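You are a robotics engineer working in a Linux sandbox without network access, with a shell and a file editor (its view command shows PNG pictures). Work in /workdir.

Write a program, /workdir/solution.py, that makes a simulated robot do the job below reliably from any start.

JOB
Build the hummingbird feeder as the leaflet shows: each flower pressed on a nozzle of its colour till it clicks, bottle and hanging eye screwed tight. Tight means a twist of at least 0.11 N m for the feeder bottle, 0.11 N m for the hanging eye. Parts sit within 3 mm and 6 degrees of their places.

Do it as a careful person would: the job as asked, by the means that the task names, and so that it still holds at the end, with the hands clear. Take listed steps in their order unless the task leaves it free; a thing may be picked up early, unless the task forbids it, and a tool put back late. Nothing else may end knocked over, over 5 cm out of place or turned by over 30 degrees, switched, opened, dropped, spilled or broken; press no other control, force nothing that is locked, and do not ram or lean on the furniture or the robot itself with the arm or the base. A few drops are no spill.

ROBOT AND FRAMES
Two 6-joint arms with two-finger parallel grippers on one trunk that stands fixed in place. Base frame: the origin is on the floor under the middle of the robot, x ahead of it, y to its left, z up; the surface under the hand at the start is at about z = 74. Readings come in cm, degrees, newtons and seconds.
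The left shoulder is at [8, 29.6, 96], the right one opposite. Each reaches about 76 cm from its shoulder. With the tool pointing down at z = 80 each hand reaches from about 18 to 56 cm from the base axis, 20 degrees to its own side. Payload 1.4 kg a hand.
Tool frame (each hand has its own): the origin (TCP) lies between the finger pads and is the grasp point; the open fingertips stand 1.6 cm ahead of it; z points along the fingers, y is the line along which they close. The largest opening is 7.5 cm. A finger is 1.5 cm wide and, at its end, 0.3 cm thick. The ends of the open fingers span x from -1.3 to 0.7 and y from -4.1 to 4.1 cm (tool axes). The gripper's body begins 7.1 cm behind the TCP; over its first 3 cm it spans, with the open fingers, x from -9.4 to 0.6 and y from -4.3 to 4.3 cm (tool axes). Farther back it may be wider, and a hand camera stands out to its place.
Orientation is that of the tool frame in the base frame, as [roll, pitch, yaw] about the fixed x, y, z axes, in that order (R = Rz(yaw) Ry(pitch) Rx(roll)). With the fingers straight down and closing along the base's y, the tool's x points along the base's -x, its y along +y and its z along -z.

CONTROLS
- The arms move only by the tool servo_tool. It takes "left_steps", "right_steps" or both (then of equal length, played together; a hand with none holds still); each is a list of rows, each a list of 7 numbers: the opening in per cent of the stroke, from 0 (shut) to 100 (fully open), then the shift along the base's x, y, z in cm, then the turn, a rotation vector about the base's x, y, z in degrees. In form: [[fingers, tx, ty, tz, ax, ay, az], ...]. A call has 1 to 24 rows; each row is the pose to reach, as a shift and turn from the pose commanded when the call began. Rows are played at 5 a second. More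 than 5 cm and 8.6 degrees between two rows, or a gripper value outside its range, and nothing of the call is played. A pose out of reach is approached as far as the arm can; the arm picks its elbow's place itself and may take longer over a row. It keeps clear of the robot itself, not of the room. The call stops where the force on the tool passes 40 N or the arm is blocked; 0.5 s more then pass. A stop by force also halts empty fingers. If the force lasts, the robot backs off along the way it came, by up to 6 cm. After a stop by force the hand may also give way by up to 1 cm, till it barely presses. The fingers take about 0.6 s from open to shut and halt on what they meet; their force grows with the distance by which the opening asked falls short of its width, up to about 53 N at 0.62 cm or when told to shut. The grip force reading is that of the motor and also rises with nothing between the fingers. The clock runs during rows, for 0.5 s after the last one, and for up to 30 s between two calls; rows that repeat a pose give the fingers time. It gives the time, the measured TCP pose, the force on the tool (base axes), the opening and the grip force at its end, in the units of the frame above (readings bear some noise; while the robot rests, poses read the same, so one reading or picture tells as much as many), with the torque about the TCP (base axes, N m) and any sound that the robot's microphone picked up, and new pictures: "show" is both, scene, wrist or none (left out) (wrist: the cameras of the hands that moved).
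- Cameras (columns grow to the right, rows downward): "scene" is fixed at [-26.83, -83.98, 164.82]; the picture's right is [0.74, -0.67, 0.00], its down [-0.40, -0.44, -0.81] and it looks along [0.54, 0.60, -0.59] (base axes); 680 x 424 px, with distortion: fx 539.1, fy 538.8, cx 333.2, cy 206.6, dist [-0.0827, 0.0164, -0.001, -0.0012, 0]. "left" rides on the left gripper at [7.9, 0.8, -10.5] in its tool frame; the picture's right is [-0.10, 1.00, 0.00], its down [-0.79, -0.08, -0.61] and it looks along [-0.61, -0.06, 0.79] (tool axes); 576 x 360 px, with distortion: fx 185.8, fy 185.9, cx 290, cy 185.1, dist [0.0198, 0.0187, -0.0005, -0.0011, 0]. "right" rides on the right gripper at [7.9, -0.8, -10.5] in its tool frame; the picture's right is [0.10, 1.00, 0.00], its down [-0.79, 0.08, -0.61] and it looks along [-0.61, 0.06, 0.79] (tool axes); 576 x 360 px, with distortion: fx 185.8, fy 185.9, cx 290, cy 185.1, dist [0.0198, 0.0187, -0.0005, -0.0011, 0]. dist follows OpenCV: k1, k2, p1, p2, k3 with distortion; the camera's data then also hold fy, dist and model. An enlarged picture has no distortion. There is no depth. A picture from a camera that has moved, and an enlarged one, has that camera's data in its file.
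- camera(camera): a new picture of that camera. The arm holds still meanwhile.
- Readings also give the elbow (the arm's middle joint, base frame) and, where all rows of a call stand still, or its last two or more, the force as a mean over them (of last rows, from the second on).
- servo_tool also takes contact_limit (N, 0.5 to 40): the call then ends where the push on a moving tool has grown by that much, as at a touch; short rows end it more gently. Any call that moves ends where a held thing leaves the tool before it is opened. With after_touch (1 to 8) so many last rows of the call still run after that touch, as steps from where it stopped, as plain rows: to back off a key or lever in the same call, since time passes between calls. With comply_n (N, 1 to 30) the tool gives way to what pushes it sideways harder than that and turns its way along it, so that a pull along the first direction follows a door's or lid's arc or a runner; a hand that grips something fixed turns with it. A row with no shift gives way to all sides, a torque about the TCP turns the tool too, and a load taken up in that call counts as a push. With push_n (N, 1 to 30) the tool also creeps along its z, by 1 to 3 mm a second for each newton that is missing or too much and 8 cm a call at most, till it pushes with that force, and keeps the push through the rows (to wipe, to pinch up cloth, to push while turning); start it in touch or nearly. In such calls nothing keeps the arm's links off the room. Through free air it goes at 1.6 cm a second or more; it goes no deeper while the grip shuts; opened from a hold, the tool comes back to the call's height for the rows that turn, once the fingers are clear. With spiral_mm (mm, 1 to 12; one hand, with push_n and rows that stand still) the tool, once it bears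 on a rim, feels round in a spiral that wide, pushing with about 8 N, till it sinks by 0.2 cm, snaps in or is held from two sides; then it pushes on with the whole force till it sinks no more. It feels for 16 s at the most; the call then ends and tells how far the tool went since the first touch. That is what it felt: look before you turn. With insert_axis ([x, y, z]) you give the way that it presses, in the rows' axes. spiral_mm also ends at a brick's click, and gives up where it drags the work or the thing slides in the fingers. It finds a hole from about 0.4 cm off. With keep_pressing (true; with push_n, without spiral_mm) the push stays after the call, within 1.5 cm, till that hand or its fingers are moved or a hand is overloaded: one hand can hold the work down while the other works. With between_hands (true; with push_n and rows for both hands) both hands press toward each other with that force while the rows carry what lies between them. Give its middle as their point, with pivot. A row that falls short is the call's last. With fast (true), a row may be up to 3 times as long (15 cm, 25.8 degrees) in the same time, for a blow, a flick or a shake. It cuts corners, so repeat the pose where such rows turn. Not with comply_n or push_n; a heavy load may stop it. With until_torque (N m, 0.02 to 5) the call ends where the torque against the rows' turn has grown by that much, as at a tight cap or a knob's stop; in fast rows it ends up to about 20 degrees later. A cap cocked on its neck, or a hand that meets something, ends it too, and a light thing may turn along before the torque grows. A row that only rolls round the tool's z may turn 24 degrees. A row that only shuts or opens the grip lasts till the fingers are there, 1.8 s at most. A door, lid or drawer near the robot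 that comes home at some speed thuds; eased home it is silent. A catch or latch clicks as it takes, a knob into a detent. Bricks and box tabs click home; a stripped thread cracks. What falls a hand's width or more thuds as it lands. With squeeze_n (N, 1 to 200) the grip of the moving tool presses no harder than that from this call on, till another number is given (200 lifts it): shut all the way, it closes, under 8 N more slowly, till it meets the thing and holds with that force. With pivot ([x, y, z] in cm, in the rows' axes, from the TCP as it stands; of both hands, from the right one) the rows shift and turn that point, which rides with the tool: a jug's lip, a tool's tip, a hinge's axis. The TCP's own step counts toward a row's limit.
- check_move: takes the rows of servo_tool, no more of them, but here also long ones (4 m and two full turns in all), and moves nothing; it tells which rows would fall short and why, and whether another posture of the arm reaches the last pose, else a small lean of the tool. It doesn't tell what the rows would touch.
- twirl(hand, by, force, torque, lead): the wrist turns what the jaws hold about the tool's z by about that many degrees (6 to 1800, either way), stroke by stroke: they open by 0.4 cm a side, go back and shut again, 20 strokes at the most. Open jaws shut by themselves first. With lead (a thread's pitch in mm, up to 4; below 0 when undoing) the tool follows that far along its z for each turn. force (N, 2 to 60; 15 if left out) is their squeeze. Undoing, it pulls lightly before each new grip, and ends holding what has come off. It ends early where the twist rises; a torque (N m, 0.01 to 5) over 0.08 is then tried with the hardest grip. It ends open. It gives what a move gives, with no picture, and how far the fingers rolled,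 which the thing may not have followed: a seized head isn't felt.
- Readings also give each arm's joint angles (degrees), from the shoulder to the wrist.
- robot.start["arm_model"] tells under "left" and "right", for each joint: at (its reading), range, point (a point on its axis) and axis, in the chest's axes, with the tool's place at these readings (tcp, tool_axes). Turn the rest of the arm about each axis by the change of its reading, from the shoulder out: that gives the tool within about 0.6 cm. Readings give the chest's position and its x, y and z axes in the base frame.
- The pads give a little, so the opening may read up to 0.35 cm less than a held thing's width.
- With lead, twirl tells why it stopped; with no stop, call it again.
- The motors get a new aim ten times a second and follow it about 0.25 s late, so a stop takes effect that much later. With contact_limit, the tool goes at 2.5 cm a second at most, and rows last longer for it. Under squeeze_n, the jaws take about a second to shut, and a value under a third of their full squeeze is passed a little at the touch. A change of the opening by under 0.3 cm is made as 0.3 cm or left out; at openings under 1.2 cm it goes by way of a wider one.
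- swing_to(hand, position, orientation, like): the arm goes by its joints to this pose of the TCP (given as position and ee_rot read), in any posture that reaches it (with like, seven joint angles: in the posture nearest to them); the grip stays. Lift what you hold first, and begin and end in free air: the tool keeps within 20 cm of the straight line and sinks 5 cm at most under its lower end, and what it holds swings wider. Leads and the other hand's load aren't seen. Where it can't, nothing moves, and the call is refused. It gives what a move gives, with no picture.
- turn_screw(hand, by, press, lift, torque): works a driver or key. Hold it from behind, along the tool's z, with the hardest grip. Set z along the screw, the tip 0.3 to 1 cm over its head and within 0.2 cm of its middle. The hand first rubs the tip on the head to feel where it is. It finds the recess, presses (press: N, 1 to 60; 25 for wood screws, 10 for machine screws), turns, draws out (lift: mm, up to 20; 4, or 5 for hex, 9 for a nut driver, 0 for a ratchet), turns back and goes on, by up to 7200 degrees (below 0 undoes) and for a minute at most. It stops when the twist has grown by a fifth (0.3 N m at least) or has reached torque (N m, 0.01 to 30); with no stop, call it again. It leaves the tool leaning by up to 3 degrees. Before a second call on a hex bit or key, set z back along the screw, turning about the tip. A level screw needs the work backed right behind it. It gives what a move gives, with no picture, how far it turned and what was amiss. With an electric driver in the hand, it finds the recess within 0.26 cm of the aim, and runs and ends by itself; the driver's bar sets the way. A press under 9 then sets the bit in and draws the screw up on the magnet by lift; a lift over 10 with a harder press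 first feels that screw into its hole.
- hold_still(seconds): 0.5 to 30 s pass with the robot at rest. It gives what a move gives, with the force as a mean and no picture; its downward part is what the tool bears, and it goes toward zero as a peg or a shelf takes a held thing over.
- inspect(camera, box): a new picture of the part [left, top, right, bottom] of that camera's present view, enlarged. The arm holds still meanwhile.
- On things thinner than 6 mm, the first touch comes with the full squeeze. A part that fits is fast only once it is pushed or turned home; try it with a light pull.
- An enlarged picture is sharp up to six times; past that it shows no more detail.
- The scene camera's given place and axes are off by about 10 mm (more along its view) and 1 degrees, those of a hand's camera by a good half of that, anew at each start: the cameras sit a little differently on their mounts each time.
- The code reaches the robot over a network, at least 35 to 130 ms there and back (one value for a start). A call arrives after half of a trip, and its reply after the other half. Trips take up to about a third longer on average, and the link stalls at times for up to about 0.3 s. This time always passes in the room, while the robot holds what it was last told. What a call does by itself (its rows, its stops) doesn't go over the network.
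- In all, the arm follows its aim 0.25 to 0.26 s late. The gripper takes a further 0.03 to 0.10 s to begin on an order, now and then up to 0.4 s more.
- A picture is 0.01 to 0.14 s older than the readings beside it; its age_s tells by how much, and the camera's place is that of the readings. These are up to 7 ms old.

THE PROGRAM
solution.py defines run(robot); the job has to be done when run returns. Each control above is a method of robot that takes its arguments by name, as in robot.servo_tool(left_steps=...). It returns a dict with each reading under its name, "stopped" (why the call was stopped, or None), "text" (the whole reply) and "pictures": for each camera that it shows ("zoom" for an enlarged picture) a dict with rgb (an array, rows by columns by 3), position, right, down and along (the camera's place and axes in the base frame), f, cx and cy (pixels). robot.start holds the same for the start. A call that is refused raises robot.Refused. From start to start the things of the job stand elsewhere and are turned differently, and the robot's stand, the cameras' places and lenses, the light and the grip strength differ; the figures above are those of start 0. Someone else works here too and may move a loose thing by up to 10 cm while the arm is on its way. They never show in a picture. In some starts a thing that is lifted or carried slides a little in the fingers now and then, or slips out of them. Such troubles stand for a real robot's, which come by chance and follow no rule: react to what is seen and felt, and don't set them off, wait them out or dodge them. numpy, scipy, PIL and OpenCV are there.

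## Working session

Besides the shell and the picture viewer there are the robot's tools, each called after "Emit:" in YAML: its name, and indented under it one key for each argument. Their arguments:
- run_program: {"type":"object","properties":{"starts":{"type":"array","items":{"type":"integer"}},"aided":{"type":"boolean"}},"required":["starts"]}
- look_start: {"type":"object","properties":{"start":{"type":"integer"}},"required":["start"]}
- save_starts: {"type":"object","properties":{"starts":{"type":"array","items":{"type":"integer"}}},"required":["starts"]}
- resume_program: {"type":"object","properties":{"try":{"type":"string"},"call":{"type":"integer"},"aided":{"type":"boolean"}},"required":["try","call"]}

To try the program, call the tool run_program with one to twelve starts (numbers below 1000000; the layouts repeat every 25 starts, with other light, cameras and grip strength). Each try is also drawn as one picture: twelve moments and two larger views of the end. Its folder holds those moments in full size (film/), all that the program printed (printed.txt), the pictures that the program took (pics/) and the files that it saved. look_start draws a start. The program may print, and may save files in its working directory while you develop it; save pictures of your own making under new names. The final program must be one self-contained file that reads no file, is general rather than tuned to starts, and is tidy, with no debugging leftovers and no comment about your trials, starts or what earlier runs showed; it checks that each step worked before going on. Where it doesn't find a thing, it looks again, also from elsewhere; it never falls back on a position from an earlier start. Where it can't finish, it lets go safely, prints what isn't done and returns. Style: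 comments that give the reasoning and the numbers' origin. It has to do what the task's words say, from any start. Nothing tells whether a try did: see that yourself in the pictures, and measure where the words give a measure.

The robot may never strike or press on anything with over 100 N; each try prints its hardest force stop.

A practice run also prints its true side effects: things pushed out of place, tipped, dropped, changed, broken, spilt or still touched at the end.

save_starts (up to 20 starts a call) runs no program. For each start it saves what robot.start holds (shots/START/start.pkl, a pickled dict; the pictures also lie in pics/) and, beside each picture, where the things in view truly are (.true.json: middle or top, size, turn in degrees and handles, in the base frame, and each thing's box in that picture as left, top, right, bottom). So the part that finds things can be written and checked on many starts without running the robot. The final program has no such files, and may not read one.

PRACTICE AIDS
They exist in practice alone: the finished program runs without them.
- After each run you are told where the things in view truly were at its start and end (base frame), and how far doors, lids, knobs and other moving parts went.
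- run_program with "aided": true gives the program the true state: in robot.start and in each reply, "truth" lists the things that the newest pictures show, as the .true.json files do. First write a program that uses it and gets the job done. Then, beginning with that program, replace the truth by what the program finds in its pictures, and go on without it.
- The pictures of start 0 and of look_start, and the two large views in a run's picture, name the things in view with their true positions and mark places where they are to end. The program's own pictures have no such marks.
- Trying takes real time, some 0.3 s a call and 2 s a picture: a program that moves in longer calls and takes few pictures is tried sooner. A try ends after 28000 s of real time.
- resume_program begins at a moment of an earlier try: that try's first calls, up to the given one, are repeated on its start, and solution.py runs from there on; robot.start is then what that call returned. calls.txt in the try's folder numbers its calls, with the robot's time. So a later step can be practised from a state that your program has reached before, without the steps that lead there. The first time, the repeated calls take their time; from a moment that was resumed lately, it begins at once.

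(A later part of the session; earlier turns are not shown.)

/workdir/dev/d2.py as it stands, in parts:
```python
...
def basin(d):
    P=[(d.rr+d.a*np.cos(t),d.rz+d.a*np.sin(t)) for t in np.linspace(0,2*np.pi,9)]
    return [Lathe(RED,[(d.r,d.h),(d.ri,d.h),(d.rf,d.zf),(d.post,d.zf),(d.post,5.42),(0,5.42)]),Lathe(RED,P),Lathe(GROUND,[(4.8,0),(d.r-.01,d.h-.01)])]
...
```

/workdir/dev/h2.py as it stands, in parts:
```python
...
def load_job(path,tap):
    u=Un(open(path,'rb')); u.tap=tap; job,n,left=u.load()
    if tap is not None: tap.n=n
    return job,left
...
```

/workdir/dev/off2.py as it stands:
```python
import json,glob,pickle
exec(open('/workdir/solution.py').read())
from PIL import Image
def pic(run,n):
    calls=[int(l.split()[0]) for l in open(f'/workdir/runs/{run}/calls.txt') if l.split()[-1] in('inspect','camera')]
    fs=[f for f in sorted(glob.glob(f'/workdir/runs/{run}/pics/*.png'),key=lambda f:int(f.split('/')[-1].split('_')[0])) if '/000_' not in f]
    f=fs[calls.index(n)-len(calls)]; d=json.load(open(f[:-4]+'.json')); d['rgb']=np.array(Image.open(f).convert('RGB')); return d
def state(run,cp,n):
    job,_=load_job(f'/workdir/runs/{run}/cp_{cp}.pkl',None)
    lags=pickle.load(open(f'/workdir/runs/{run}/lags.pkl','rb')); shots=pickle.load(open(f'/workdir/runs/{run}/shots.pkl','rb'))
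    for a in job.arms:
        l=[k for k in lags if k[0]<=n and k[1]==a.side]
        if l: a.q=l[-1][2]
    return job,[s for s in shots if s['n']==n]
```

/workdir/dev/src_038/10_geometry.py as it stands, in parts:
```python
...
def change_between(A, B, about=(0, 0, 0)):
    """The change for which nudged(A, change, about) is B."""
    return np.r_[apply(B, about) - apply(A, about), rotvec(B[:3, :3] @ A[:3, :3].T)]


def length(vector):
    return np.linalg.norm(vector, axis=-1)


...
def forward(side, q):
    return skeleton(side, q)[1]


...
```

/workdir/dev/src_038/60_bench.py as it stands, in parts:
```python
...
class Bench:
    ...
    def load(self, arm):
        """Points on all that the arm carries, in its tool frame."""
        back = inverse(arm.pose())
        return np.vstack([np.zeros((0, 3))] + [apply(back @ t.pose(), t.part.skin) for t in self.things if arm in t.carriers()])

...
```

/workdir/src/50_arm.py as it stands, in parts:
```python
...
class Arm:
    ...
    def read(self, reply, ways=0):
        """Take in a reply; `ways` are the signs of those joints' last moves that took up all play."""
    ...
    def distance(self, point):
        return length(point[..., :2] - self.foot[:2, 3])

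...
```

```bash
cd /workdir; cat > /tmp/a.py <<'EOF'
exec(open('/workdir/dev/off2.py').read())
A=[]
for f in sorted(glob.glob('runs/038_*/lags.pkl')):
    L=pickle.load(open(f,'rb')); out=[]
    for n,side,q,cmd,aim,ways,slack,push,name in L:
        if push is None:
            d=change_between(forward(side,cmd),forward(side,q+ways*slack)); A.append([length(d[:3]),length(d[3:])])
            if A[-1][0]>1.0 or A[-1][1]>2.5: out.append(f'{n}{side[0]}{name[:2]}:{A[-1][0]:.1f}/{A[-1][1]:.1f}')
    print(f[9:17],' '.join(out))
A=np.array(A); print(len(A),np.percentile(A,[50,90,97,99],axis=0))
EOF
python3 /tmp/a.py
```

```text
start125 373rtr:3.0/7.1 376rtr:1.8/6.4 388rsl:2.5/0.5 390rtr:7.4/9.1 393rtr:4.6/18.7 396rtr:2.9/6.9 399rtr:2.8/2.4 402rtr:1.9/4.2 407rtr:1.3/2.6 434rsl:1.0/1.9
start126 
start127 
start128 
start129 373rtr:1.6/1.6 377rse:1.8/1.3 378rse:1.8/0.9 379rse:1.8/0.8 380rse:1.7/0.7 385rsl:2.6/0.8 388rtr:3.4/1.5 391rtr:1.8/0.8 393rtr:1.4/1.0
start131 58lse:1.0/1.4 247lsl:1.3/1.6 267lse:4.0/8.0 268lse:2.4/4.9 269lse:1.4/2.9 275lse:1.4/1.6 276lse:1.0/1.2 277lse:2.3/5.3 284lsl:1.8/3.7 288lse:2.3/4.8 289lse:2.1/4.6 290lse:1.6/3.0 291lse:1.7/3.5 295lse:2.4/5.1 296lse:2.0/4.2 297lse:1.9/4.1 298lse:1.9/3.8 302lse:1.0/0.9 309lse:2.2/4.8 310lse:1.4/2.4 311lse:1.6/3.3 312lse:1.5/3.0 316lse:1.4/2.6 317lse:1.9/4.0 318lse:1.7/3.3 319lse:2.1/4.3 329lsl:1.2/1.5 710rse:1.2/1.4 711rse:1.2/1.4 716rsl:1.0/1.4 718rtr:1.3/2.3 720rse:1.3/2.2 721rse:1.4/2.0 723rse:1.0/0.8 725rse:1.1/1.1 732rse:1.0/1.6 746rre:0.3/21.9
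start132 588rse:1.1/2.2
start133 273ltr:1.2/1.2
start134 151ltr:1.1/0.8
start135 
start136 59rse:1.1/1.1 63rsl:1.1/1.7 302rtr:3.1/6.8 304rtr:1.4/4.8 306rtr:1.0/0.7 308rse:1.1/2.0 324rsl:1.5/2.6 352rtr:1.5/1.7
2377 [[0.22 0.36]
 [0.51 0.76]
 [0.92 1.36]
 [1.82 3.27]]
```

```bash
cd /workdir; sed -n '/STEP bottle/,/\[39[4-9]\]/p' runs/038_start129/log.txt | cut -c1-190 | grep -v "stops so far.: .*}$" | grep -v "^      fit" | head -60;  sed -n '/STEP bottle/,/\[39[4-9]\]/p' runs/038_start129/log.txt | grep "fit.*bottle" | cut -c1-130; dev/ov 038_start129 4 400 366 370 371 374 375 383 386 387 2>&1 | tail -1; cat dev/ov
```

```text
STEP bottle call 355 clock 569.9
  [355] pick right bottle slant-10 tilt10 at[ 38 -34  84]
   route [4.5 2.  2.  0. ] 0.1 (37, [[27, -7, 84], [36, 2, 87], [41, 13, 90], [43, 25, 92], [40, 36, 94], [35, 45, 96], [27, 52, 98], [18, 55, 99]])
   [357] l n38 at[16.05 55.04 99.18] off[ 0.41  0.28 -0.09] F[2.5, 2.4, 1.0] T[0.05, -0.01, -0.05] g4.15  
   route [4.5 2.  2.  0. ] 0.2 (18, [[17, -54, 99], [26, -51, 97], [33, -45, 96], [38, -35, 94]])
   [358] r n19 at[ 38.45 -33.98  92.83] off[-0.39 -0.1   0.36] F[-4.6, -0.9, -1.1] T[0.09, 0.04, 0.05] g7.08  
   [360] r n3 at[ 37.95 -33.87  87.82] off[-0.03 -0.05  0.5 ] F[1.7, -0.3, 2.7] T[0.11, 0.09, -0.01] g7.08  
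   [362] r n7 at[ 37.99 -33.95  87.61] off[-0.05 -0.35  0.39] F[-5.0, 0.7, -0.8] T[-0.05, 0.03, 0.0] g7.08  
   [363] r n8 at[ 38.36 -33.88  87.9 ] off[ 0.24 -0.29  0.62] F[-1.2, -0.7, 0.4] T[-0.01, -0.02, 0.02] g7.08  
   [364] r n8 at[ 38.26 -34.03  87.87] off[ 0.16 -0.45  0.6 ] F[-0.5, -1.4, 1.0] T[-0.07, 0.05, 0.05] g7.08  
   [365] r n8 at[ 38.26 -34.03  87.64] off[ 0.17 -0.47  0.39] F[-2.3, -0.6, 0.1] T[-0.05, 0.01, 0.05] g7.08  
   [366] r n8 at[ 37.92 -33.79  84.3 ] off[ 0.22 -0.27  0.62] F[0.2, -1.0, 1.7] T[-0.03, 0.04, 0.05] g7.08  
   [367] r n3 at[ 37.85 -33.71  84.14] off[ 0.14 -0.19  0.46] F[0.1, -0.8, 1.9] T[0.05, -0.08, -0.03] g5.47 {'squeeze_n': 40} 
  [367] close_on right bottle slant-10 tilt10 at[ 38 -34  84] gap 5.47
   [368] servo_tool stopped in row 5 (right hand): the held thing left the tool; the commanded pose is now the measured one {}
bottle: the right hand was stopped: stopped in row 5 (right hand): the held thing left the tool; the commanded pose is now the measured one
  [368] recover 
   [369] r n3 at[ 38.23 -33.77  87.92] off[ 0.   -0.    0.01] F[0.4, -0.4, -1.0] T[-0.01, 0.03, 0.03] g0.67  
   [370] r n2 at[ 38.23 -33.77  87.92] off[0. 0. 0.] F[0.4, 0.1, -0.2] T[0.01, 0.04, 0.01] g0.67  
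   [371] r n2 at[ 38.23 -33.82  87.88] off[0.12 0.29 0.2 ] F[2.5, 1.0, 1.6] T[-0.03, 0.0, -0.04] g0.67  
  [372] put_away right
   [373] r n2 at[ 38.2  -34.    87.69] off[0.56 0.3  2.07] F[5.6, 1.1, 11.1] T[-0.01, -0.16, -0.07] g0.65  
  [373] carry right  q[-7 35 84 70 -2  1] tilt9 slid[0. 0. 0. 0. 0. 0.]
   [377] r n7 at[ 37.44 -33.74  87.73] off[-0.24  0.41  2.4 ] F[0.3, 1.0, 17.8] T[0.27, -0.05, -0.03] g0.65  
   [378] r n6 at[ 37.42 -33.66  87.69] off[-0.32  0.48  2.46] F[2.3, 1.4, 23.3] T[0.3, 0.04, -0.12] g0.65  
   [379] r n7 at[ 37.47 -33.64  87.65] off[-0.31  0.51  2.5 ] F[1.8, 1.4, 25.7] T[0.3, 0.08, -0.16] g0.65  
   [380] r n7 at[ 37.53 -33.67  87.61] off[-0.27  0.49  2.51] F[-0.2, 1.3, 27.3] T[0.31, 0.14, -0.16] g0.65  
   [381] r n9 at[ 37.97 -33.77  86.91] off[0.19 0.39 3.26] F[2.1, 1.5, 33.6] T[0.33, 0.0, -0.09] g0.67  
   [382] r n6 at[ 37.98 -33.77  86.66] off[0.15 0.41 3.6 ] F[-1.1, 0.7, 35.4] T[0.44, -0.14, -0.15] g0.67  
   [383] r n3 at[ 38.14 -33.75  87.2 ] off[ 0.15  0.02 -0.36] F[4.9, 0.1, 17.7] T[0.21, 0.16, -0.07] g0.67  
   [384] r n3 at[ 38.15 -34.15  87.22] off[ 0.15 -0.39 -0.33] F[1.3, 0.4, 16.9] T[0.24, -0.06, -0.05] g1.87  
   [385] r n5 at[ 38.11 -34.15  87.36] off[ 0.02 -0.44 -3.41] F[0.4, 0.0, 2.3] T[0.09, -0.08, 0.01] g1.87  
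  [386] set_down right   
  [387] pick right bottle slant-10 tilt10 at[ 38 -34  84]
   route [4.5 2.  2.  0. ] 0.1 (6, [[39, -34, 88], [39, -34, 92]])
   [388] r n7 at[ 38.96 -34.39  89.38] off[ 0.15 -0.48 -2.03] F[1.0, -0.7, 1.8] T[-0.03, 0.05, 0.08] g7.13  
   [389] r n8 at[ 38.44 -34.63  85.98] off[ 0.28 -0.23 -1.44] F[5.1, -0.4, 2.0] T[0.05, 0.03, -0.06] g7.13  
bottle: the right hand did not get where it should
  [389] recover 
  [390] pick right bottle slant-10 tilt10 at[ 38 -34  84]
   [391] r n10 at[ 38.5  -33.77  91.05] off[-0.11 -0.45 -2.41] F[-1.4, -0.7, -2.5] T[0.11, -0.08, -0.04] g7.13  
   [393] r n3 at[ 38.67 -33.68  86.43] off[ 0.54  0.03 -0.4 ] F[1.6, 0.8, 2.5] T[-0.06, 0.04, 0.01] g7.13  
      fit[359] right bottle n59 q0.69 s0.8 d[ 0.08 -0.02 -0.04  0.03 -0.03  0.06] sd[0.11 0.12 0.12] -> [0.05 0.04 0.11]
      fit[361] right bottle n156 q0.67 s2.2 d[ 0.06 -0.   -0.25  0.07  0.08  0.01] sd[0.11 0.11 0.11] -> [0.02 0.01 0.05]
      fit[372] right bottle n44 q0.28 s0.6 d[ 0.    0.03  0.03 -0.2   0.06 -0.01] sd[0.07 0.07 0.08] -> [0.05 0.05 0.06]
      fit[374] right bottle n72 q0.26 s3.2 d[-0.15  0.    0.06  1.08  7.78  0.08] sd[0.16 0.09 0.17] -> [0.05 0.03 0.08]
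      fit[375] right bottle n81 q0.37 s2.1 d[-0.38 -0.08 -0.62  1.43  4.7   0.07] sd[0.41 0.16 0.41] -> [0.05 0.03 0.11]
      fit[386] right bottle n126 q0.64 s2.1 d[ 0.09  0.33 -0.23  0.1   0.01  0.02] sd[0.38 0.35 0.12] -> [0.03 0.01 0.06]
      fit[387] right bottle n68 q0.69 s0.7 d[-0.01 -0.02  0.02  0.04  0.14 -0.01] sd[0.06 0.05 0.09] -> [0.04 0.03 0.07]
      fit[390] right bottle n71 q0.68 s1.5 d[ 0.12 -0.07 -0.04  0.05  0.09  0.15] sd[0.1  0.09 0.11] -> [0.04 0.03 0.08]
      fit[392] right bottle n60 q0.64 s1.3 d[ 0.1   0.01 -0.06  0.15  0.06  0.11] sd[0.09 0.08 0.12] -> [0.04 0.05 0.1 ]
      fit[394] right bottle n146 q0.60 s2.6 d[ 0.16  0.11 -0.19 -0.07 -0.15  0.  ] sd[0.1  0.1  0.11] -> [0.01 0.02 0.05]
4 
#!/usr/bin/env python3
# ov RUN cols width call numbers or ranges...
import sys,glob,cv2,os
sys.path.insert(0,'/workdir/dev')
from mont import mont
run=sorted(glob.glob(f'/workdir/runs/{sys.argv[1]}*'))[-1];cols,w=int(sys.argv[2]),int(sys.argv[3]);ims=[]
fs=sorted(glob.glob(run+'/ov/*.jpg'))
for a in sys.argv[4:]:
    lo,hi=map(int,(a+'-'+a).split('-')[:2])
    for f in fs:
        if lo<=int(os.path.basename(f)[:4])<=hi:
            im=cv2.imread(f);ims.append(cv2.resize(im,(w,int(w*.625)),interpolation=cv2.INTER_AREA))
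print(len(ims),[os.path.basename(f)[:4] for f in fs][-60:] if not ims else '');mont(ims,cols,'/workdir/pics/a.png')
```

```bash
cd /workdir; sed -n '/\[70[0-9]\] regrip/,/\[75[0-9]\] stroke/p' runs/038_start131/log.txt | cut -c1-200 | grep -v "servo_tool None {.stops so far.: .}$" | grep -v "^      fit" | head -60; python3 - <<'EOF'
import pickle,numpy as np
np.set_printoptions(precision=1,suppress=True,linewidth=200)
for l in pickle.load(open('runs/038_start131/lags.pkl','rb')):
    if 706<=l[0]<=733 or 744<=l[0]<=747: print(l[0],'q',l[2],'cmd',l[3],'aim',l[4],l[7],l[8])
EOF
```

```text
  [704] regrip right hanging eye
   route [4.5 2.  2.  0. ] 0.3 (25, [[32, -5, 99], [33, -6, 101], [34, -5, 102], [34, -4, 102], [34, -3, 102]])
   [706] r n27 at[ 33.87  -2.59 100.75] off[ 0.07 -0.27  0.16] F[-1.9, -2.6, -2.7] T[-0.02, -0.05, -0.04] g4.38  
   [708] servo_tool None {'right hand out of reach, approached as far as the arm can': 'row 1 (row 1: joint 4 at its end (1 is at the shoulder); short by 1.3 cm and 1.0 degrees)', 'stops so far': 1}
   [708] r n8 at[ 33.94  -2.61 100.7 ] off[ 0.06 -0.38  0.53] F[-2.5, -1.7, -2.0] T[0.0, -0.06, -0.05] g4.38  
   [709] servo_tool None {'right hand out of reach, approached as far as the arm can': 'row 2 (row 2: joint 4 at its end (1 is at the shoulder); short by 0.9 cm and 0.0 degrees)', 'stops so far': 1}
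   [709] r n8 at[ 34.18  -2.91 101.38] off[ 0.32 -0.69  1.18] F[-3.1, -3.5, -3.7] T[0.08, -0.02, -0.01] g4.38  
   [710] servo_tool None {'right hand out of reach, approached as far as the arm can': 'row 1 (row 1: joint 4 at its end (1 is at the shoulder); short by 0.7 cm and 1.0 degrees)', 'stops so far': 1}
   [710] r n7 at[ 34.44  -3.23 101.71] off[ 0.58 -1.02  1.51] F[1.0, 2.0, -0.6] T[0.0, 0.07, 0.02] g4.38  
   [711] servo_tool None {'right hand out of reach, approached as far as the arm can': 'row 1 (row 1: joint 4 at its end (1 is at the shoulder); short by 0.4 cm and 0.0 degrees)', 'stops so far': 1}
   [711] r n6 at[ 34.45  -3.23 101.73] off[ 0.58 -1.02  1.54] F[-0.2, -0.1, -1.6] T[0.04, 0.01, 0.02] g4.38  
   [712] r n8 at[34.14 -2.77 99.64] off[ 0.32 -0.53  2.25] F[-0.3, 0.2, 1.6] T[-0.06, 0.0, 0.02] g4.38  
   [713] r n5 at[34.1  -2.64 98.88] off[ 0.35 -0.51  2.08] F[0.8, 0.1, 1.8] T[-0.03, 0.0, 0.04] g4.38  
hanging eye: the fingers met something beside the hanging eye
  [713] recover 
   [714] r n2 at[34.12 -2.96 99.87] off[0.1  0.15 0.65] F[-0.1, 2.0, -2.1] T[0.05, 0.04, 0.0] g4.38  
   [715] r n3 at[ 34.11  -3.01 100.04] off[0.1  0.09 0.81] F[1.0, 0.5, -0.4] T[0.06, -0.02, 0.02] g5.57  
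   [716] r n4 at[ 34.2   -2.86 102.39] off[ 0.33 -0.41  0.74] F[0.6, 0.8, -1.3] T[0.06, 0.03, 0.0] g5.57  
  [717] regrip right hanging eye
   [718] r n2 at[ 34.01  -2.87 102.16] off[-0.21 -0.32  1.59] F[-3.3, -2.8, -2.0] T[0.03, -0.02, -0.07] g4.4  
   [720] servo_tool None {'right hand out of reach, approached as far as the arm can': 'row 1 (row 1: joint 4 at its end (1 is at the shoulder); short by 0.4 cm and 1.0 degrees)', 'stops so far': 1}
   [720] r n6 at[ 34.27  -3.08 102.09] off[ 0.35 -1.01  1.85] F[-4.2, -3.4, -2.0] T[0.01, -0.04, -0.01] g4.4  
   [721] servo_tool None {'right hand out of reach, approached as far as the arm can': 'row 1 (row 1: joint 4 at its end (1 is at the shoulder); short by 0.3 cm and 1.0 degrees)', 'stops so far': 1}
   [721] r n7 at[ 34.41  -3.25 101.99] off[ 0.51 -1.16  1.77] F[-1.2, 0.6, 1.0] T[-0.01, 0.0, -0.02] g4.4  
   [722] r n6 at[ 34.25  -2.79 100.77] off[ 0.33 -0.68  0.56] F[-2.2, -3.4, -1.7] T[-0.04, 0.01, 0.0] g4.4  
   [723] servo_tool None {'right hand out of reach, approached as far as the arm can': 'row 2 (row 2: joint 4 at its end (1 is at the shoulder); short by 0.8 cm and 0.0 degrees)', 'stops so far': 1}
   [723] r n8 at[ 34.38  -3.22 101.48] off[ 0.47 -1.13  1.26] F[3.2, 6.4, 1.2] T[-0.02, 0.01, -0.04] g4.4  
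   [725] r n6 at[ 34.2   -3.   101.85] off[ 0.28 -0.89  1.65] F[-2.0, -2.8, -1.5] T[-0.05, -0.02, 0.03] g4.4  
   [726] r n7 at[ 34.07  -2.74 101.41] off[ 0.16 -0.61  1.22] F[-0.1, -1.5, 0.5] T[-0.09, 0.0, 0.02] g4.4  
   [727] r n7 at[ 34.06  -2.7  101.35] off[ 0.15 -0.58  1.18] F[-1.3, -1.7, 0.0] T[-0.07, 0.02, 0.02] g4.4  
   [728] r n8 at[ 34.07  -2.59 101.32] off[ 0.18 -0.49  1.16] F[0.0, -1.7, 0.5] T[-0.04, 0.04, 0.03] g4.4  
   [730] r n8 at[ 34.08  -2.6  101.15] off[ 0.19 -0.49  0.98] F[0.2, -1.0, 0.5] T[-0.06, -0.02, 0.05] g4.4  
   [731] servo_tool None {'right hand out of reach, approached as far as the arm can': 'row 2 (row 2: joint 4 at its end (1 is at the shoulder); short by 0.8 cm and 0.0 degrees)', 'stops so far': 1}
   [731] r n8 at[ 34.38  -3.   101.52] off[ 0.49 -0.9   1.35] F[2.1, 4.3, -0.4] T[-0.03, 0.01, -0.03] g4.4  
   [732] r n6 at[ 34.17  -2.88 101.86] off[ 0.29 -0.79  1.7 ] F[0.5, -0.7, -1.1] T[-0.01, -0.01, 0.05] g4.4  
   [733] r n7 at[ 34.02  -2.71 101.64] off[ 0.15 -0.6   1.5 ] F[-0.9, -1.7, 0.5] T[-0.02, -0.03, 0.05] g4.4  
   [734] r n8 at[34.01 -2.58 98.73] off[ 0.19 -0.43  1.42] F[-0.3, -0.5, 1.7] T[-0.06, 0.02, 0.01] g4.4  
   [735] r n5 at[34.02 -2.56 98.19] off[ 0.21 -0.43  1.47] F[0.9, 0.2, 2.3] T[-0.03, 0.0, 0.01] g4.4  
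   [736] r n3 at[34.01 -2.58 98.03] off[ 0.19 -0.45  1.32] F[1.2, 1.2, 3.6] T[-0.08, 0.14, -0.03] g0.77 {'squeeze_n': 40} 
  [736] close_on right hanging eye slant0 tilt0 at[34 -2 98] gap 0.77
   [737] r n3 at[33.91 -2.61 97.93] off[ 1.01 -0.02  1.75] F[3.4, 4.3, 5.7] T[-0.11, 0.08, -0.02] g0.77  
   [738] r n9 at[33.83 -2.53 97.91] off[ 0.04 -0.07  2.95] F[-3.3, -2.3, 5.9] T[-0.02, 0.24, 0.06] g0.77  
   [739] r n11 at[33.68 -2.7  97.94] off[-0.42 -0.17  2.79] F[-0.4, -0.8, 8.1] T[-0.05, 0.25, 0.08] g0.77  
   [740] r n9 at[33.92 -2.59 97.87] off[-0.43  0.16  2.72] F[3.6, 4.7, 11.9] T[0.11, 0.08, 0.05] g0.77  
   [741] servo_tool None {'right hand out of reach, approached as far as the arm can': 'row 4 (row 4: joint 4 at its end (1 is at the shoulder); short by 0.3 cm and 4.0 degrees)', 'stops so far': 1}
   [741] r n13 at[33.93 -2.54 97.81] off[-0.19  0.62  1.96] F[3.2, 3.5, 8.5] T[0.14, 0.07, 0.1] g0.77  
   [742] r n10 at[33.78 -2.29 97.77] off[0.4  0.94 2.08] F[4.3, 2.1, 9.8] T[0.24, -0.05, 0.06] g0.77  
   [743] servo_tool None {'right hand out of reach, approached as far as the arm can': 'row 4 (row 4: joint 4 at its end (1 is at the shoulder); short by 0.4 cm and 3.0 degrees)', 'stops so far': 1}
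   [743] r n6 at[33.76 -2.46 97.92] off[ 0.13 -0.27  0.55] F[-6.3, -7.6, 0.2] T[0.12, 0.04, -0.04] g0.77  
   [744] r n3 at[33.77 -2.46 97.89] off[ 0.14 -0.27  0.52] F[-0.4, -0.4, 2.1] T[0.03, 0.05, -0.04] g1.96  
  [744] stroke right hanging eye bottle  push10 [0.06, 0.08, 0.05, 0.1, 0.06] z97.89 1057/203
  [744] regrip right hanging eye
   [745] r n3 at[33.67 -2.54 97.29] off[ 0.04 -0.34 -0.07] F[-4.2, -4.0, -2.3] T[0.05, -0.01, 0.0] g4.75  
   [746] r n11 at[34.33 -2.57 97.01] off[ 0.25 -0.33 -0.65] F[3.5, 4.3, 1.9] T[-0.1, 0.0, -0.04] g4.75 {'fast': True} 
   [748] r n7 at[33.97 -2.75 98.55] off[-0.12 -0.01 -0.31] F[2.5, 2.0, 0.3] T[-0.03, -0.01, 0.03] g4.75  
   [749] r n6 at[34.05 -2.68 98.49] off[-0.03  0.07 -0.32] F[4.3, 3.5, 3.4] T[-0.04, 0.01, 0.04] g4.75  
   [750] r n6 at[34.12 -2.62 98.5 ] off[ 0.04  0.12 -0.32] F[2.8, 3.9, 2.7] T[-0.03, 0.03, 0.01] g4.75  
   [751] r n6 at[34.1  -2.79 98.48] off[ 0.03 -0.03 -0.33] F[3.9, 3.7, 1.4] T[-0.05, 0.01, 0.03] g4.75  
   [752] r n6 at[34.15 -2.64 97.98] off[-0.04  0.08  0.51] F[-3.5, -4.1, -1.7] T[0.06, 0.03, 0.03] g4.75  
   [753] r n3 at[34.17 -2.6  97.77] off[-0.02  0.12  0.3 ] F[-0.5, 0.7, 1.1] T[0.05, 0.01, -0.02] g0.75 {'squeeze_n': 40} 
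706 q [49.6 26.8 64.1 87.4  0.9 89. ] cmd [49.8 27.8 62.8 88.3  1.2 89.4] aim [49.5 27.2 63.2 87.8  1.  89. ] None travel
708 q [49.6 26.8 64.1 87.4  0.9 89. ] cmd [49.8 28.  63.5 87.4  1.3 88.5] aim [49.6 27.2 63.  87.8  1.  88.8] None settle
709 q [49.1 25.9 64.  87.5  0.6 90. ] cmd [49.8 27.9 63.5 87.4  1.3 88.4] aim [49.6 27.2 63.  87.8  1.  88.8] None settle
710 q [48.7 25.5 63.9 87.6  0.2 90. ] cmd [49.8 28.  63.5 87.4  1.3 88.4] aim [49.6 27.2 63.  87.8  1.  88.8] None settle
711 q [48.7 25.5 63.8 87.7  0.2 90. ] cmd [49.8 28.  63.5 87.4  1.3 88.5] aim [49.6 27.2 63.  87.8  1.  88.8] None settle
712 q [49.4 26.1 67.6 84.3  0.4 88.7] cmd [49.9 29.  68.4 83.5  1.3 88.4] aim [49.6 28.2 68.  83.9  1.  88.8] 0 slide
713 q [49.6 26.2 69.3 82.6  0.4 88.5] cmd [50.1 29.  69.8 82.1  1.2 88.2] aim [49.8 28.1 69.4 82.5  1.  88.6] 0 slide
714 q [49.6 24.8 69.3 83.  -0.4 88.5] cmd [49.3 25.4 69.8 83.   0.1 88.2] aim [49.6 26.2 69.3 82.6  0.4 88.5] 0 relax
715 q [49.6 24.5 69.4 82.9 -0.5 88.2] cmd [49.3 25.4 69.8 83.   0.1 88.2] aim [49.6 26.2 69.3 82.6  0.4 88.5] x free_hands
716 q [49.9 24.  64.8 86.  -1.3 87.7] cmd [50.4 25.1 64.9 86.  -0.8 87.3] aim [50.2 25.9 65.3 85.6 -0.5 87.7] None slide
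718 q [49.3 24.6 64.  87.2  0.2 89.2] cmd [49.1 28.1 62.4 88.3  0.9 89.3] aim [49.4 27.3 62.8 88.   0.9 89. ] None travel
720 q [48.9 24.7 64.  87.2  0.3 89.3] cmd [49.8 28.  63.1 87.4  1.3 88.8] aim [49.4 27.  63.1 87.8  1.1 89.1] None settle
721 q [48.6 24.8 64.2 87.2  0.3 89.6] cmd [49.8 28.1 63.2 87.4  1.3 88.8] aim [49.4 27.  63.1 87.8  1.1 89.1] None settle
722 q [49.  26.9 63.8 87.5  0.8 89.6] cmd [49.8 28.1 63.2 87.4  1.3 88.8] aim [49.4 27.  63.1 87.8  1.1 89.1] None settle
723 q [48.6 25.8 63.9 87.7  0.5 89.9] cmd [49.8 28.1 63.2 87.4  1.3 88.8] aim [49.4 27.1 63.1 87.7  1.1 89. ] None settle
725 q [48.7 25.5 63.6 87.8  0.6 89.8] cmd [49.6 27.8 63.7 87.1  1.3 89. ] aim [49.2 26.8 63.6 87.4  1.  89.3] None settle
726 q [49.  26.1 63.5 87.7  0.9 89.2] cmd [49.6 27.9 63.7 87.1  1.3 89. ] aim [49.3 26.8 63.6 87.4  1.  89.2] None settle
727 q [49.1 26.1 63.6 87.6  0.9 89.3] cmd [49.6 27.9 63.6 87.2  1.3 88.9] aim [49.3 26.9 63.5 87.5  1.  89.2] None settle
728 q [49.2 26.2 63.6 87.4  0.9 89.3] cmd [49.7 27.9 63.6 87.2  1.3 88.9] aim [49.3 26.9 63.5 87.5  1.1 89.2] None settle
730 q [49.3 26.4 63.5 87.5  1.1 89.4] cmd [49.7 28.  63.3 87.4  1.5 88.8] aim [49.4 27.  63.2 87.7  1.2 89.1] None settle
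731 q [48.6 26.1 63.2 87.9  0.8 89.9] cmd [49.7 28.1 63.3 87.4  1.5 88.8] aim [49.4 27.  63.2 87.7  1.2 89.1] None settle
732 q [49.1 25.3 63.7 87.4  0.5 89.4] cmd [49.7 28.1 63.3 87.3  1.5 88.8] aim [49.4 27.  63.2 87.7  1.2 89.1] None settle
733 q [49.3 25.4 64.  87.1  0.8 89.1] cmd [49.7 28.1 63.4 87.3  1.5 88.8] aim [49.4 27.  63.2 87.7  1.2 89.1] None settle
744 q [ 38.9  35.   58.   87.4  -0.6 -50.2] cmd [ 38.2  32.5  63.1  86.1  -0.6 -70.1] aim [ 37.9  31.7  63.5  85.7  -0.3 -70.5] x let_go
745 q [ 39.   35.9  58.   87.7  -0.8 -50.1] cmd [ 38.2  32.5  63.1  86.1  -0.6 -70.1] aim [ 37.9  31.7  63.5  85.7  -0.3 -70.5] x regrip
746 q [ 48.7  24.4  76.   78.9   1.6 106. ] cmd [49.7 28.3 68.9 81.7  1.2 83.8] aim [49.4 29.1 68.4 82.1  0.9 83.5] None regrip
```

```bash
cd /workdir; cat > /tmp/a.py <<'EOF'
exec(open('/workdir/dev/off2.py').read())
for f in sorted(glob.glob('runs/038_*/'))+sorted(glob.glob('runs/030_*/')):
    out=[]
    for cp in sorted(glob.glob(f+'cp_*.pkl'),key=os.path.getmtime)[1:]:
        try: job,_=load_job(cp,None)
        except Exception as e: continue
        out.append('%.1f'%job.right.distance(job.basin.place)+'/%.0f'%length((job.basin.place-job.site)[:2]))
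    print(f[5:17],' '.join(out))
EOF
python3 /tmp/a.py; for s in 126:651 135:622; do echo; echo $s; n=${s#*:}; grep -v "^      fit" runs/038_start${s%:*}/log.txt | grep -B9 -A6 "\[$n\] servo_tool" | cut -c1-210; done
```

```text
038_start125 32.9/0 32.7/0 32.7/0 32.7/0 32.8/0 32.8/0 32.7/0 32.8/0 32.3/1 32.4/1 32.4/1 30.5/2
038_start126 32.8/0 32.8/0 32.8/0 32.8/0 32.8/0 32.8/0 32.8/0 32.7/0 33.7/1 33.7/1 33.8/1 31.3/2
038_start127 32.8/0 32.9/0 32.9/0 32.9/0
038_start128 33.0/0 33.0/0 32.9/0 32.9/0 32.9/0 32.8/1 32.8/1 32.8/1 32.1/2 32.1/2 32.1/2 30.7/3
038_start129 32.7/0 32.6/0 32.7/0 32.6/0 32.5/0 32.5/1 32.3/1 32.3/1 33.0/2 33.0/2 33.0/2 32.9/1
038_start131 32.7/0 32.6/0 32.6/0 32.5/0 39.8/7 39.8/7 39.8/7 39.8/7 39.5/7 39.5/7 39.5/7 38.8/6
038_start132 32.9/0 32.8/0 32.8/0 32.8/0 32.8/0 32.8/0 32.8/0 32.7/0 33.3/1 33.3/1 33.3/1 32.6/1
038_start133 32.8/0 32.8/0 32.8/0 32.8/0 32.9/0 32.8/0 32.8/0 32.9/1 33.4/1 33.4/1 33.4/1 32.6/1
038_start134 32.9/0 32.7/0 32.7/0 32.5/0 32.4/1 32.3/1 32.0/1 32.0/1 31.7/2 31.7/2 31.7/2 31.4/3
038_start135 32.8/0 32.8/0 32.7/0 32.6/0 32.7/0 32.6/0 32.6/0 32.6/0 33.1/0 33.0/0 33.0/0 32.4/1
038_start136 32.9/0 32.7/0 32.7/0 32.6/0 32.7/0 32.7/0 32.7/0 32.7/0 32.8/1 33.2/1 33.2/1 30.7/2
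030_start75/ 33.6/0 33.3/0 33.2/0 33.1/1 33.2/0 33.2/0 33.2/0
030_start77/ 32.7/0
030_start79/ 32.8/0 32.8/0 32.8/0 32.8/0 32.7/0 32.7/1 32.7/1 32.7/1 32.9/0 33.0/0 33.0/0
030_start80/ 32.9/0 33.0/0 33.0/0 32.9/0 32.9/0 33.0/0 32.9/0 32.9/1
030_start82/ 32.9/0 32.8/0 32.9/0 32.9/0
030_start83/ 32.7/0 33.8/1 33.8/1 33.9/1 33.8/1 33.8/1 33.8/1 33.7/1 32.8/0 32.8/0 32.9/0 32.6/0

126:651
   [642] r n11 at[30.1  -7.41 97.39] off[ 0.17 -0.11 -0.22] F[4.3, 2.8, 1.6] T[-0.04, 0.07, -0.06] g4.76 {'fast': True} 
   [644] r n8 at[30.2  -7.57 97.92] off[ 0.33 -0.17 -0.18] F[1.9, 0.8, 1.3] T[-0.01, -0.01, -0.01] g4.76  
   [645] r n5 at[30.03 -7.5  97.53] off[ 0.13 -0.17 -0.27] F[2.6, 1.7, 1.3] T[-0.06, 0.0, 0.02] g4.76  
   [646] r n3 at[30.   -7.5  97.55] off[ 0.1  -0.17 -0.25] F[1.5, 1.1, 0.1] T[-0.02, 0.06, -0.02] g0.76 {'squeeze_n': 40} 
  [646] close_on right hanging eye slant-0 tilt1 at[30 -8 98] gap 0.76
   [647] r n4 at[29.96 -7.43 97.41] off[ 0.76 -0.27  1.62] F[4.9, 4.5, 11.1] T[-0.16, 0.25, -0.02] g0.76  
   [648] r n8 at[29.91 -7.43 97.44] off[-0.13 -0.23  2.09] F[-3.4, -2.1, 6.9] T[0.04, -0.1, 0.12] g0.76  
   [649] r n9 at[29.82 -7.4  97.38] off[-0.55  0.07  1.47] F[2.6, 3.9, 10.6] T[-0.28, 0.2, 0.05] g0.76  
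   [650] r n13 at[29.94 -7.27 97.35] off[-0.32  0.72  1.51] F[2.3, 3.9, 8.8] T[-0.03, -0.16, 0.13] g0.76  
   [651] servo_tool stopped in row 11 (right hand): the force on the tool passed its limit at 40 N (the readings are from after the stop); the commanded pose is now the measured one {'stops so far': '1, the har
   [652] servo_tool None {'stops so far': '1, the hardest at 40 N'}
   [652] r n2 at[29.58 -7.68 97.34] off[ 0.03 -0.03 -0.  ] F[-0.6, -1.5, 0.7] T[0.02, 0.02, -0.01] g0.76  
   [653] servo_tool None {'stops so far': '1, the hardest at 40 N'}
   [653] r n3 at[29.58 -7.7  97.36] off[ 0.03 -0.05  0.02] F[-4.0, -1.8, -2.4] T[-0.03, 0.06, -0.02] g1.96  
hanging eye: the right hand was stopped: stopped in row 11 (right hand): the force on the tool passed its limit at 40 N (the readings are from after the stop); the commanded pose is now the measured one
  [653] recover 

135:622
   [613] r n11 at[30.58 -7.37 97.13] off[ 0.21  0.06 -0.29] F[2.6, 4.0, 2.4] T[-0.03, 0.05, -0.05] g4.75 {'fast': True} 
   [615] r n8 at[30.09 -7.83 97.75] off[ 0.08 -0.2  -0.3 ] F[3.3, 3.2, 1.8] T[-0.09, -0.01, 0.0] g4.75  
   [616] r n6 at[30.22 -7.78 97.71] off[ 0.2  -0.21 -0.35] F[4.3, 2.7, 1.7] T[-0.05, 0.0, 0.01] g4.75  
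   [617] r n5 at[30.19 -7.75 97.66] off[ 0.01 -0.03 -0.17] F[3.4, 1.4, 1.9] T[-0.03, 0.03, 0.01] g4.75  
   [618] r n3 at[30.17 -7.75 97.71] off[-0.01 -0.03 -0.12] F[1.7, 1.0, 1.4] T[0.07, 0.06, 0.03] g0.76 {'squeeze_n': 40} 
  [618] close_on right hanging eye slant-0 tilt0 at[30 -8 98] gap 0.76
   [619] r n5 at[30.06 -7.68 97.56] off[ 1.33 -0.64  2.86] F[0.5, -1.3, 12.9] T[0.04, 0.12, 0.01] g0.76  
   [620] r n12 at[30.18 -7.58 97.51] off[ 0.07 -0.66  3.64] F[-2.3, -2.6, 16.7] T[0.0, 0.04, 0.3] g0.76  
   [621] r n13 at[30.08 -7.56 97.54] off[-0.54  0.01  2.97] F[1.3, 3.2, 17.5] T[-0.1, -0.06, 0.29] g0.76  
   [622] servo_tool stopped in row 8 (right hand): the force on the tool passed its limit at 40 N (the readings are from after the stop); the commanded pose is now the measured one {'stops so far': '1, the hard
   [623] servo_tool None {'stops so far': '1, the hardest at 40 N'}
   [623] r n2 at[29.89 -7.71 97.68] off[ 0.03 -0.01  0.01] F[-0.2, -1.2, 0.6] T[-0.05, 0.04, 0.04] g0.78  
   [624] servo_tool None {'stops so far': '1, the hardest at 40 N'}
   [624] r n3 at[29.9  -7.73 97.68] off[ 0.04 -0.03  0.01] F[-1.8, -0.6, -0.2] T[-0.02, 0.03, -0.01] g1.97  
hanging eye: the right hand was stopped: stopped in row 8 (right hand): the force on the tool passed its limit at 40 N (the readings are from after the stop); the commanded pose is now the measured one
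  [624] recover 
```

```bash
cd /workdir; wc -l src/*.py; cat dev/mk; cat dev/ed.py; cat src/10_geometry.py
```

```text
   171 src/10_geometry.py
   208 src/20_shapes.py
   206 src/30_vision.py
    85 src/35_search.py
   130 src/40_beliefs.py
   224 src/50_arm.py
   238 src/60_bench.py
   120 src/65_survey.py
   406 src/70_handling.py
   376 src/80_assembly.py
  2164 total
#!/bin/bash
cd /workdir; cat src/*.py dev/harness.py dev/h2.py dev/$1 > solution.py; python3 -m pyflakes solution.py 2>/dev/null | grep -v "redefinition" ; python3 -c "import ast;ast.parse(open('solution.py').read())"
def edit(p,*pairs):
    p='/workdir/'+p; s=open(p).read()
    for a,b in pairs:
        assert s.count(a)==1,(p,a,s.count(a))
        s=s.replace(a,b)
    open(p,'w').write(s)
def between(p,a,b,new):
    p='/workdir/'+p; s=open(p).read(); assert s.count(a)==1,(p,a,s.count(a)); i=s.index(a); j=s.index(b,i+1) if b else len(s)
    open(p,'w').write(s[:i]+new+s[j:])
import contextlib
import itertools

import cv2
import numpy as np
from scipy import ndimage
from scipy.spatial import ConvexHull
from scipy.spatial.transform import Rotation

TABLE_Z = 74.0
UP = np.array([0.0, 0.0, 1.0])


class Trouble(Exception):
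    """A step did not work; the text says what was seen or felt."""


# ---------------------------------------------------------------- geometry
# Lengths are in cm, angles in degrees; a pose is a 4 x 4 matrix.

def rot(vector):
    return cv2.Rodrigues(np.radians(np.asarray(vector, float)))[0]


def rotvec(R):
    return np.degrees(Rotation.from_matrix(R).as_rotvec())


def rx(angle):
    return rot([angle, 0, 0])


def ry(angle):
    return rot([0, angle, 0])


def rz(angle):
    return rot([0, 0, angle])


def pose(place=(0, 0, 0), R=np.eye(3)):
    T = np.eye(4)
    T[:3, :3], T[:3, 3] = R, place
    return T


def inverse(T):
    return pose(-T[:3, :3].T @ T[:3, 3], T[:3, :3].T)


def apply(T, points):
    return np.asarray(points, float) @ T[:3, :3].T + T[:3, 3]


def shifted(T, shift):
    return pose(T[:3, 3] + shift, T[:3, :3])


def nudged(T, change, about=(0, 0, 0)):
    """T shifted by change[:3] and turned by change[3:] round its own point `about`."""
    R = rot(change[3:]) @ T[:3, :3]
    return pose(apply(T, about) + change[:3] - R @ about, R)


def change_between(A, B, about=(0, 0, 0)):
    """The change for which nudged(A, change, about) is B."""
    return np.r_[apply(B, about) - apply(A, about), rotvec(B[:3, :3] @ A[:3, :3].T)]


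def length(vector):
    return np.linalg.norm(vector, axis=-1)


def unit(vector):
    return vector / (length(vector)[..., None] + 1e-12)


def heading(vector):
    return np.degrees(np.arctan2(vector[1], vector[0]))


def angle_between(a, b):
    return np.degrees(np.arccos(np.clip(unit(a) @ unit(b), -1, 1)))


def turn_onto(a, b):
    """The shortest rotation that takes direction a to direction b."""
    return rot(unit(np.cross(a, b)) * angle_between(a, b))


def wrapped(angle, period=360):
    return (angle + period / 2) % period - period / 2


def grid(*axes):
    return np.stack(np.meshgrid(*axes, indexing='ij'), -1).reshape(-1, len(axes))


def circle(radius, z, count):
    t = np.arange(count) * 2 * np.pi / count
    return np.c_[radius * np.cos(t), radius * np.sin(t), np.full(count, z)]


def slopes(function, x, step=0.01):
    """The Jacobian of function at x, with the elements of x along the last axis."""
    here = function(x)
    return np.stack([(function(x + step * e) - here) / step for e in np.eye(len(x))], -1)


# -------------------------------------------------------------- kinematics
# Link lengths and joint ranges are those of robot.start["arm_model"]. The six joints are
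# counted as yaw, shoulder, elbow, wrist pitch, wrist side and roll.

SIDE = {'left': 1, 'right': -1}
UPPER_ARM, FOREARM, WRIST_LINK = 26.4, np.array([24.5, 0, 6.0]), 7.4
WRIST_TO_TCP = np.array([4.4, 0, 16.63])
STRAIGHT_ELBOW = np.degrees(np.arctan2(FOREARM[2], FOREARM[0]))
# Near straight, the elbow gains almost no reach and has to move far for every millimetre.
JOINT_LOW = np.array([-110, -88, STRAIGHT_ELBOW + 14, -88, -88, -118])
JOINT_HIGH = np.array([110, 118, 175, 88, 88, 118])
DOWN = np.diag([-1.0, 1.0, -1.0])


def arm_foot(side):
    """The point of the arm's yaw axis at the shoulder's height."""
    return np.array([6.0, 30.0 * SIDE[side], 96.0])


def skeleton(side, q):
    """The places of shoulder, elbow and both wrist joints, and the tool's pose."""
    R = rz(q[0])
    shoulder = arm_foot(side) + 2 * R[:, 0]
    elbow = shoulder + R @ ry(q[1]) @ UP * UPPER_ARM
    pitch = elbow + R @ ry(q[1] + q[2] - 90) @ FOREARM
    R = R @ ry(q[1] + q[2] + q[3] - 180)
    wrist = pitch - WRIST_LINK * R[:, 2]
    R = R @ rx(q[4]) @ rz(q[5]) @ DOWN
    return np.array([shoulder, elbow, pitch, wrist]), pose(wrist + R @ WRIST_TO_TCP, R)


def forward(side, q):
    return skeleton(side, q)[1]


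def joints_for(side, T):
    """The joint angles for a tool pose; beyond its reach the arm comes out straight."""
    wrist = apply(T, -WRIST_TO_TCP) - arm_foot(side)
    yaw = heading(wrist)
    M = rz(-yaw) @ T[:3, :3] @ DOWN
    lean, roll = np.arctan2(M[0, 2], M[2, 2]), np.arctan2(M[1, 0], M[1, 1])
    out = np.hypot(wrist[0], wrist[1]) - 2 + WRIST_LINK * np.sin(lean)
    up = wrist[2] + WRIST_LINK * np.cos(lean)
    fore = length(FOREARM)
    bend = np.arccos(np.clip((out ** 2 + up ** 2 - UPPER_ARM ** 2 - fore ** 2) / (2 * UPPER_ARM * fore), -1, 1))
    shoulder = np.arctan2(out, up) - np.arctan2(fore * np.sin(bend), UPPER_ARM + fore * np.cos(bend))
    shoulder, bend, lean, aside, roll = np.degrees([shoulder, bend, lean, np.arcsin(np.clip(-M[1, 2], -1, 1)), roll])
    elbow = bend + STRAIGHT_ELBOW
    return np.array([yaw, shoulder, elbow, lean + 180 - shoulder - elbow, aside, roll])


def leeway(q):
    """How far the joint nearest to an end of its range is from that end; the elbow counts half."""
    return (np.minimum(q - JOINT_LOW, JOINT_HIGH - q) * [1, 1, 0.5, 1, 1, 1]).min()


def hand_axes(azimuth, tilt=0):
    """Tool axes with the fingers closing level, tilted from straight down towards `azimuth`.

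    The hand's camera is on the side opposite to `azimuth`, so a positive tilt lowers it.
    """
    return rz(azimuth) @ ry(-tilt) @ DOWN
```

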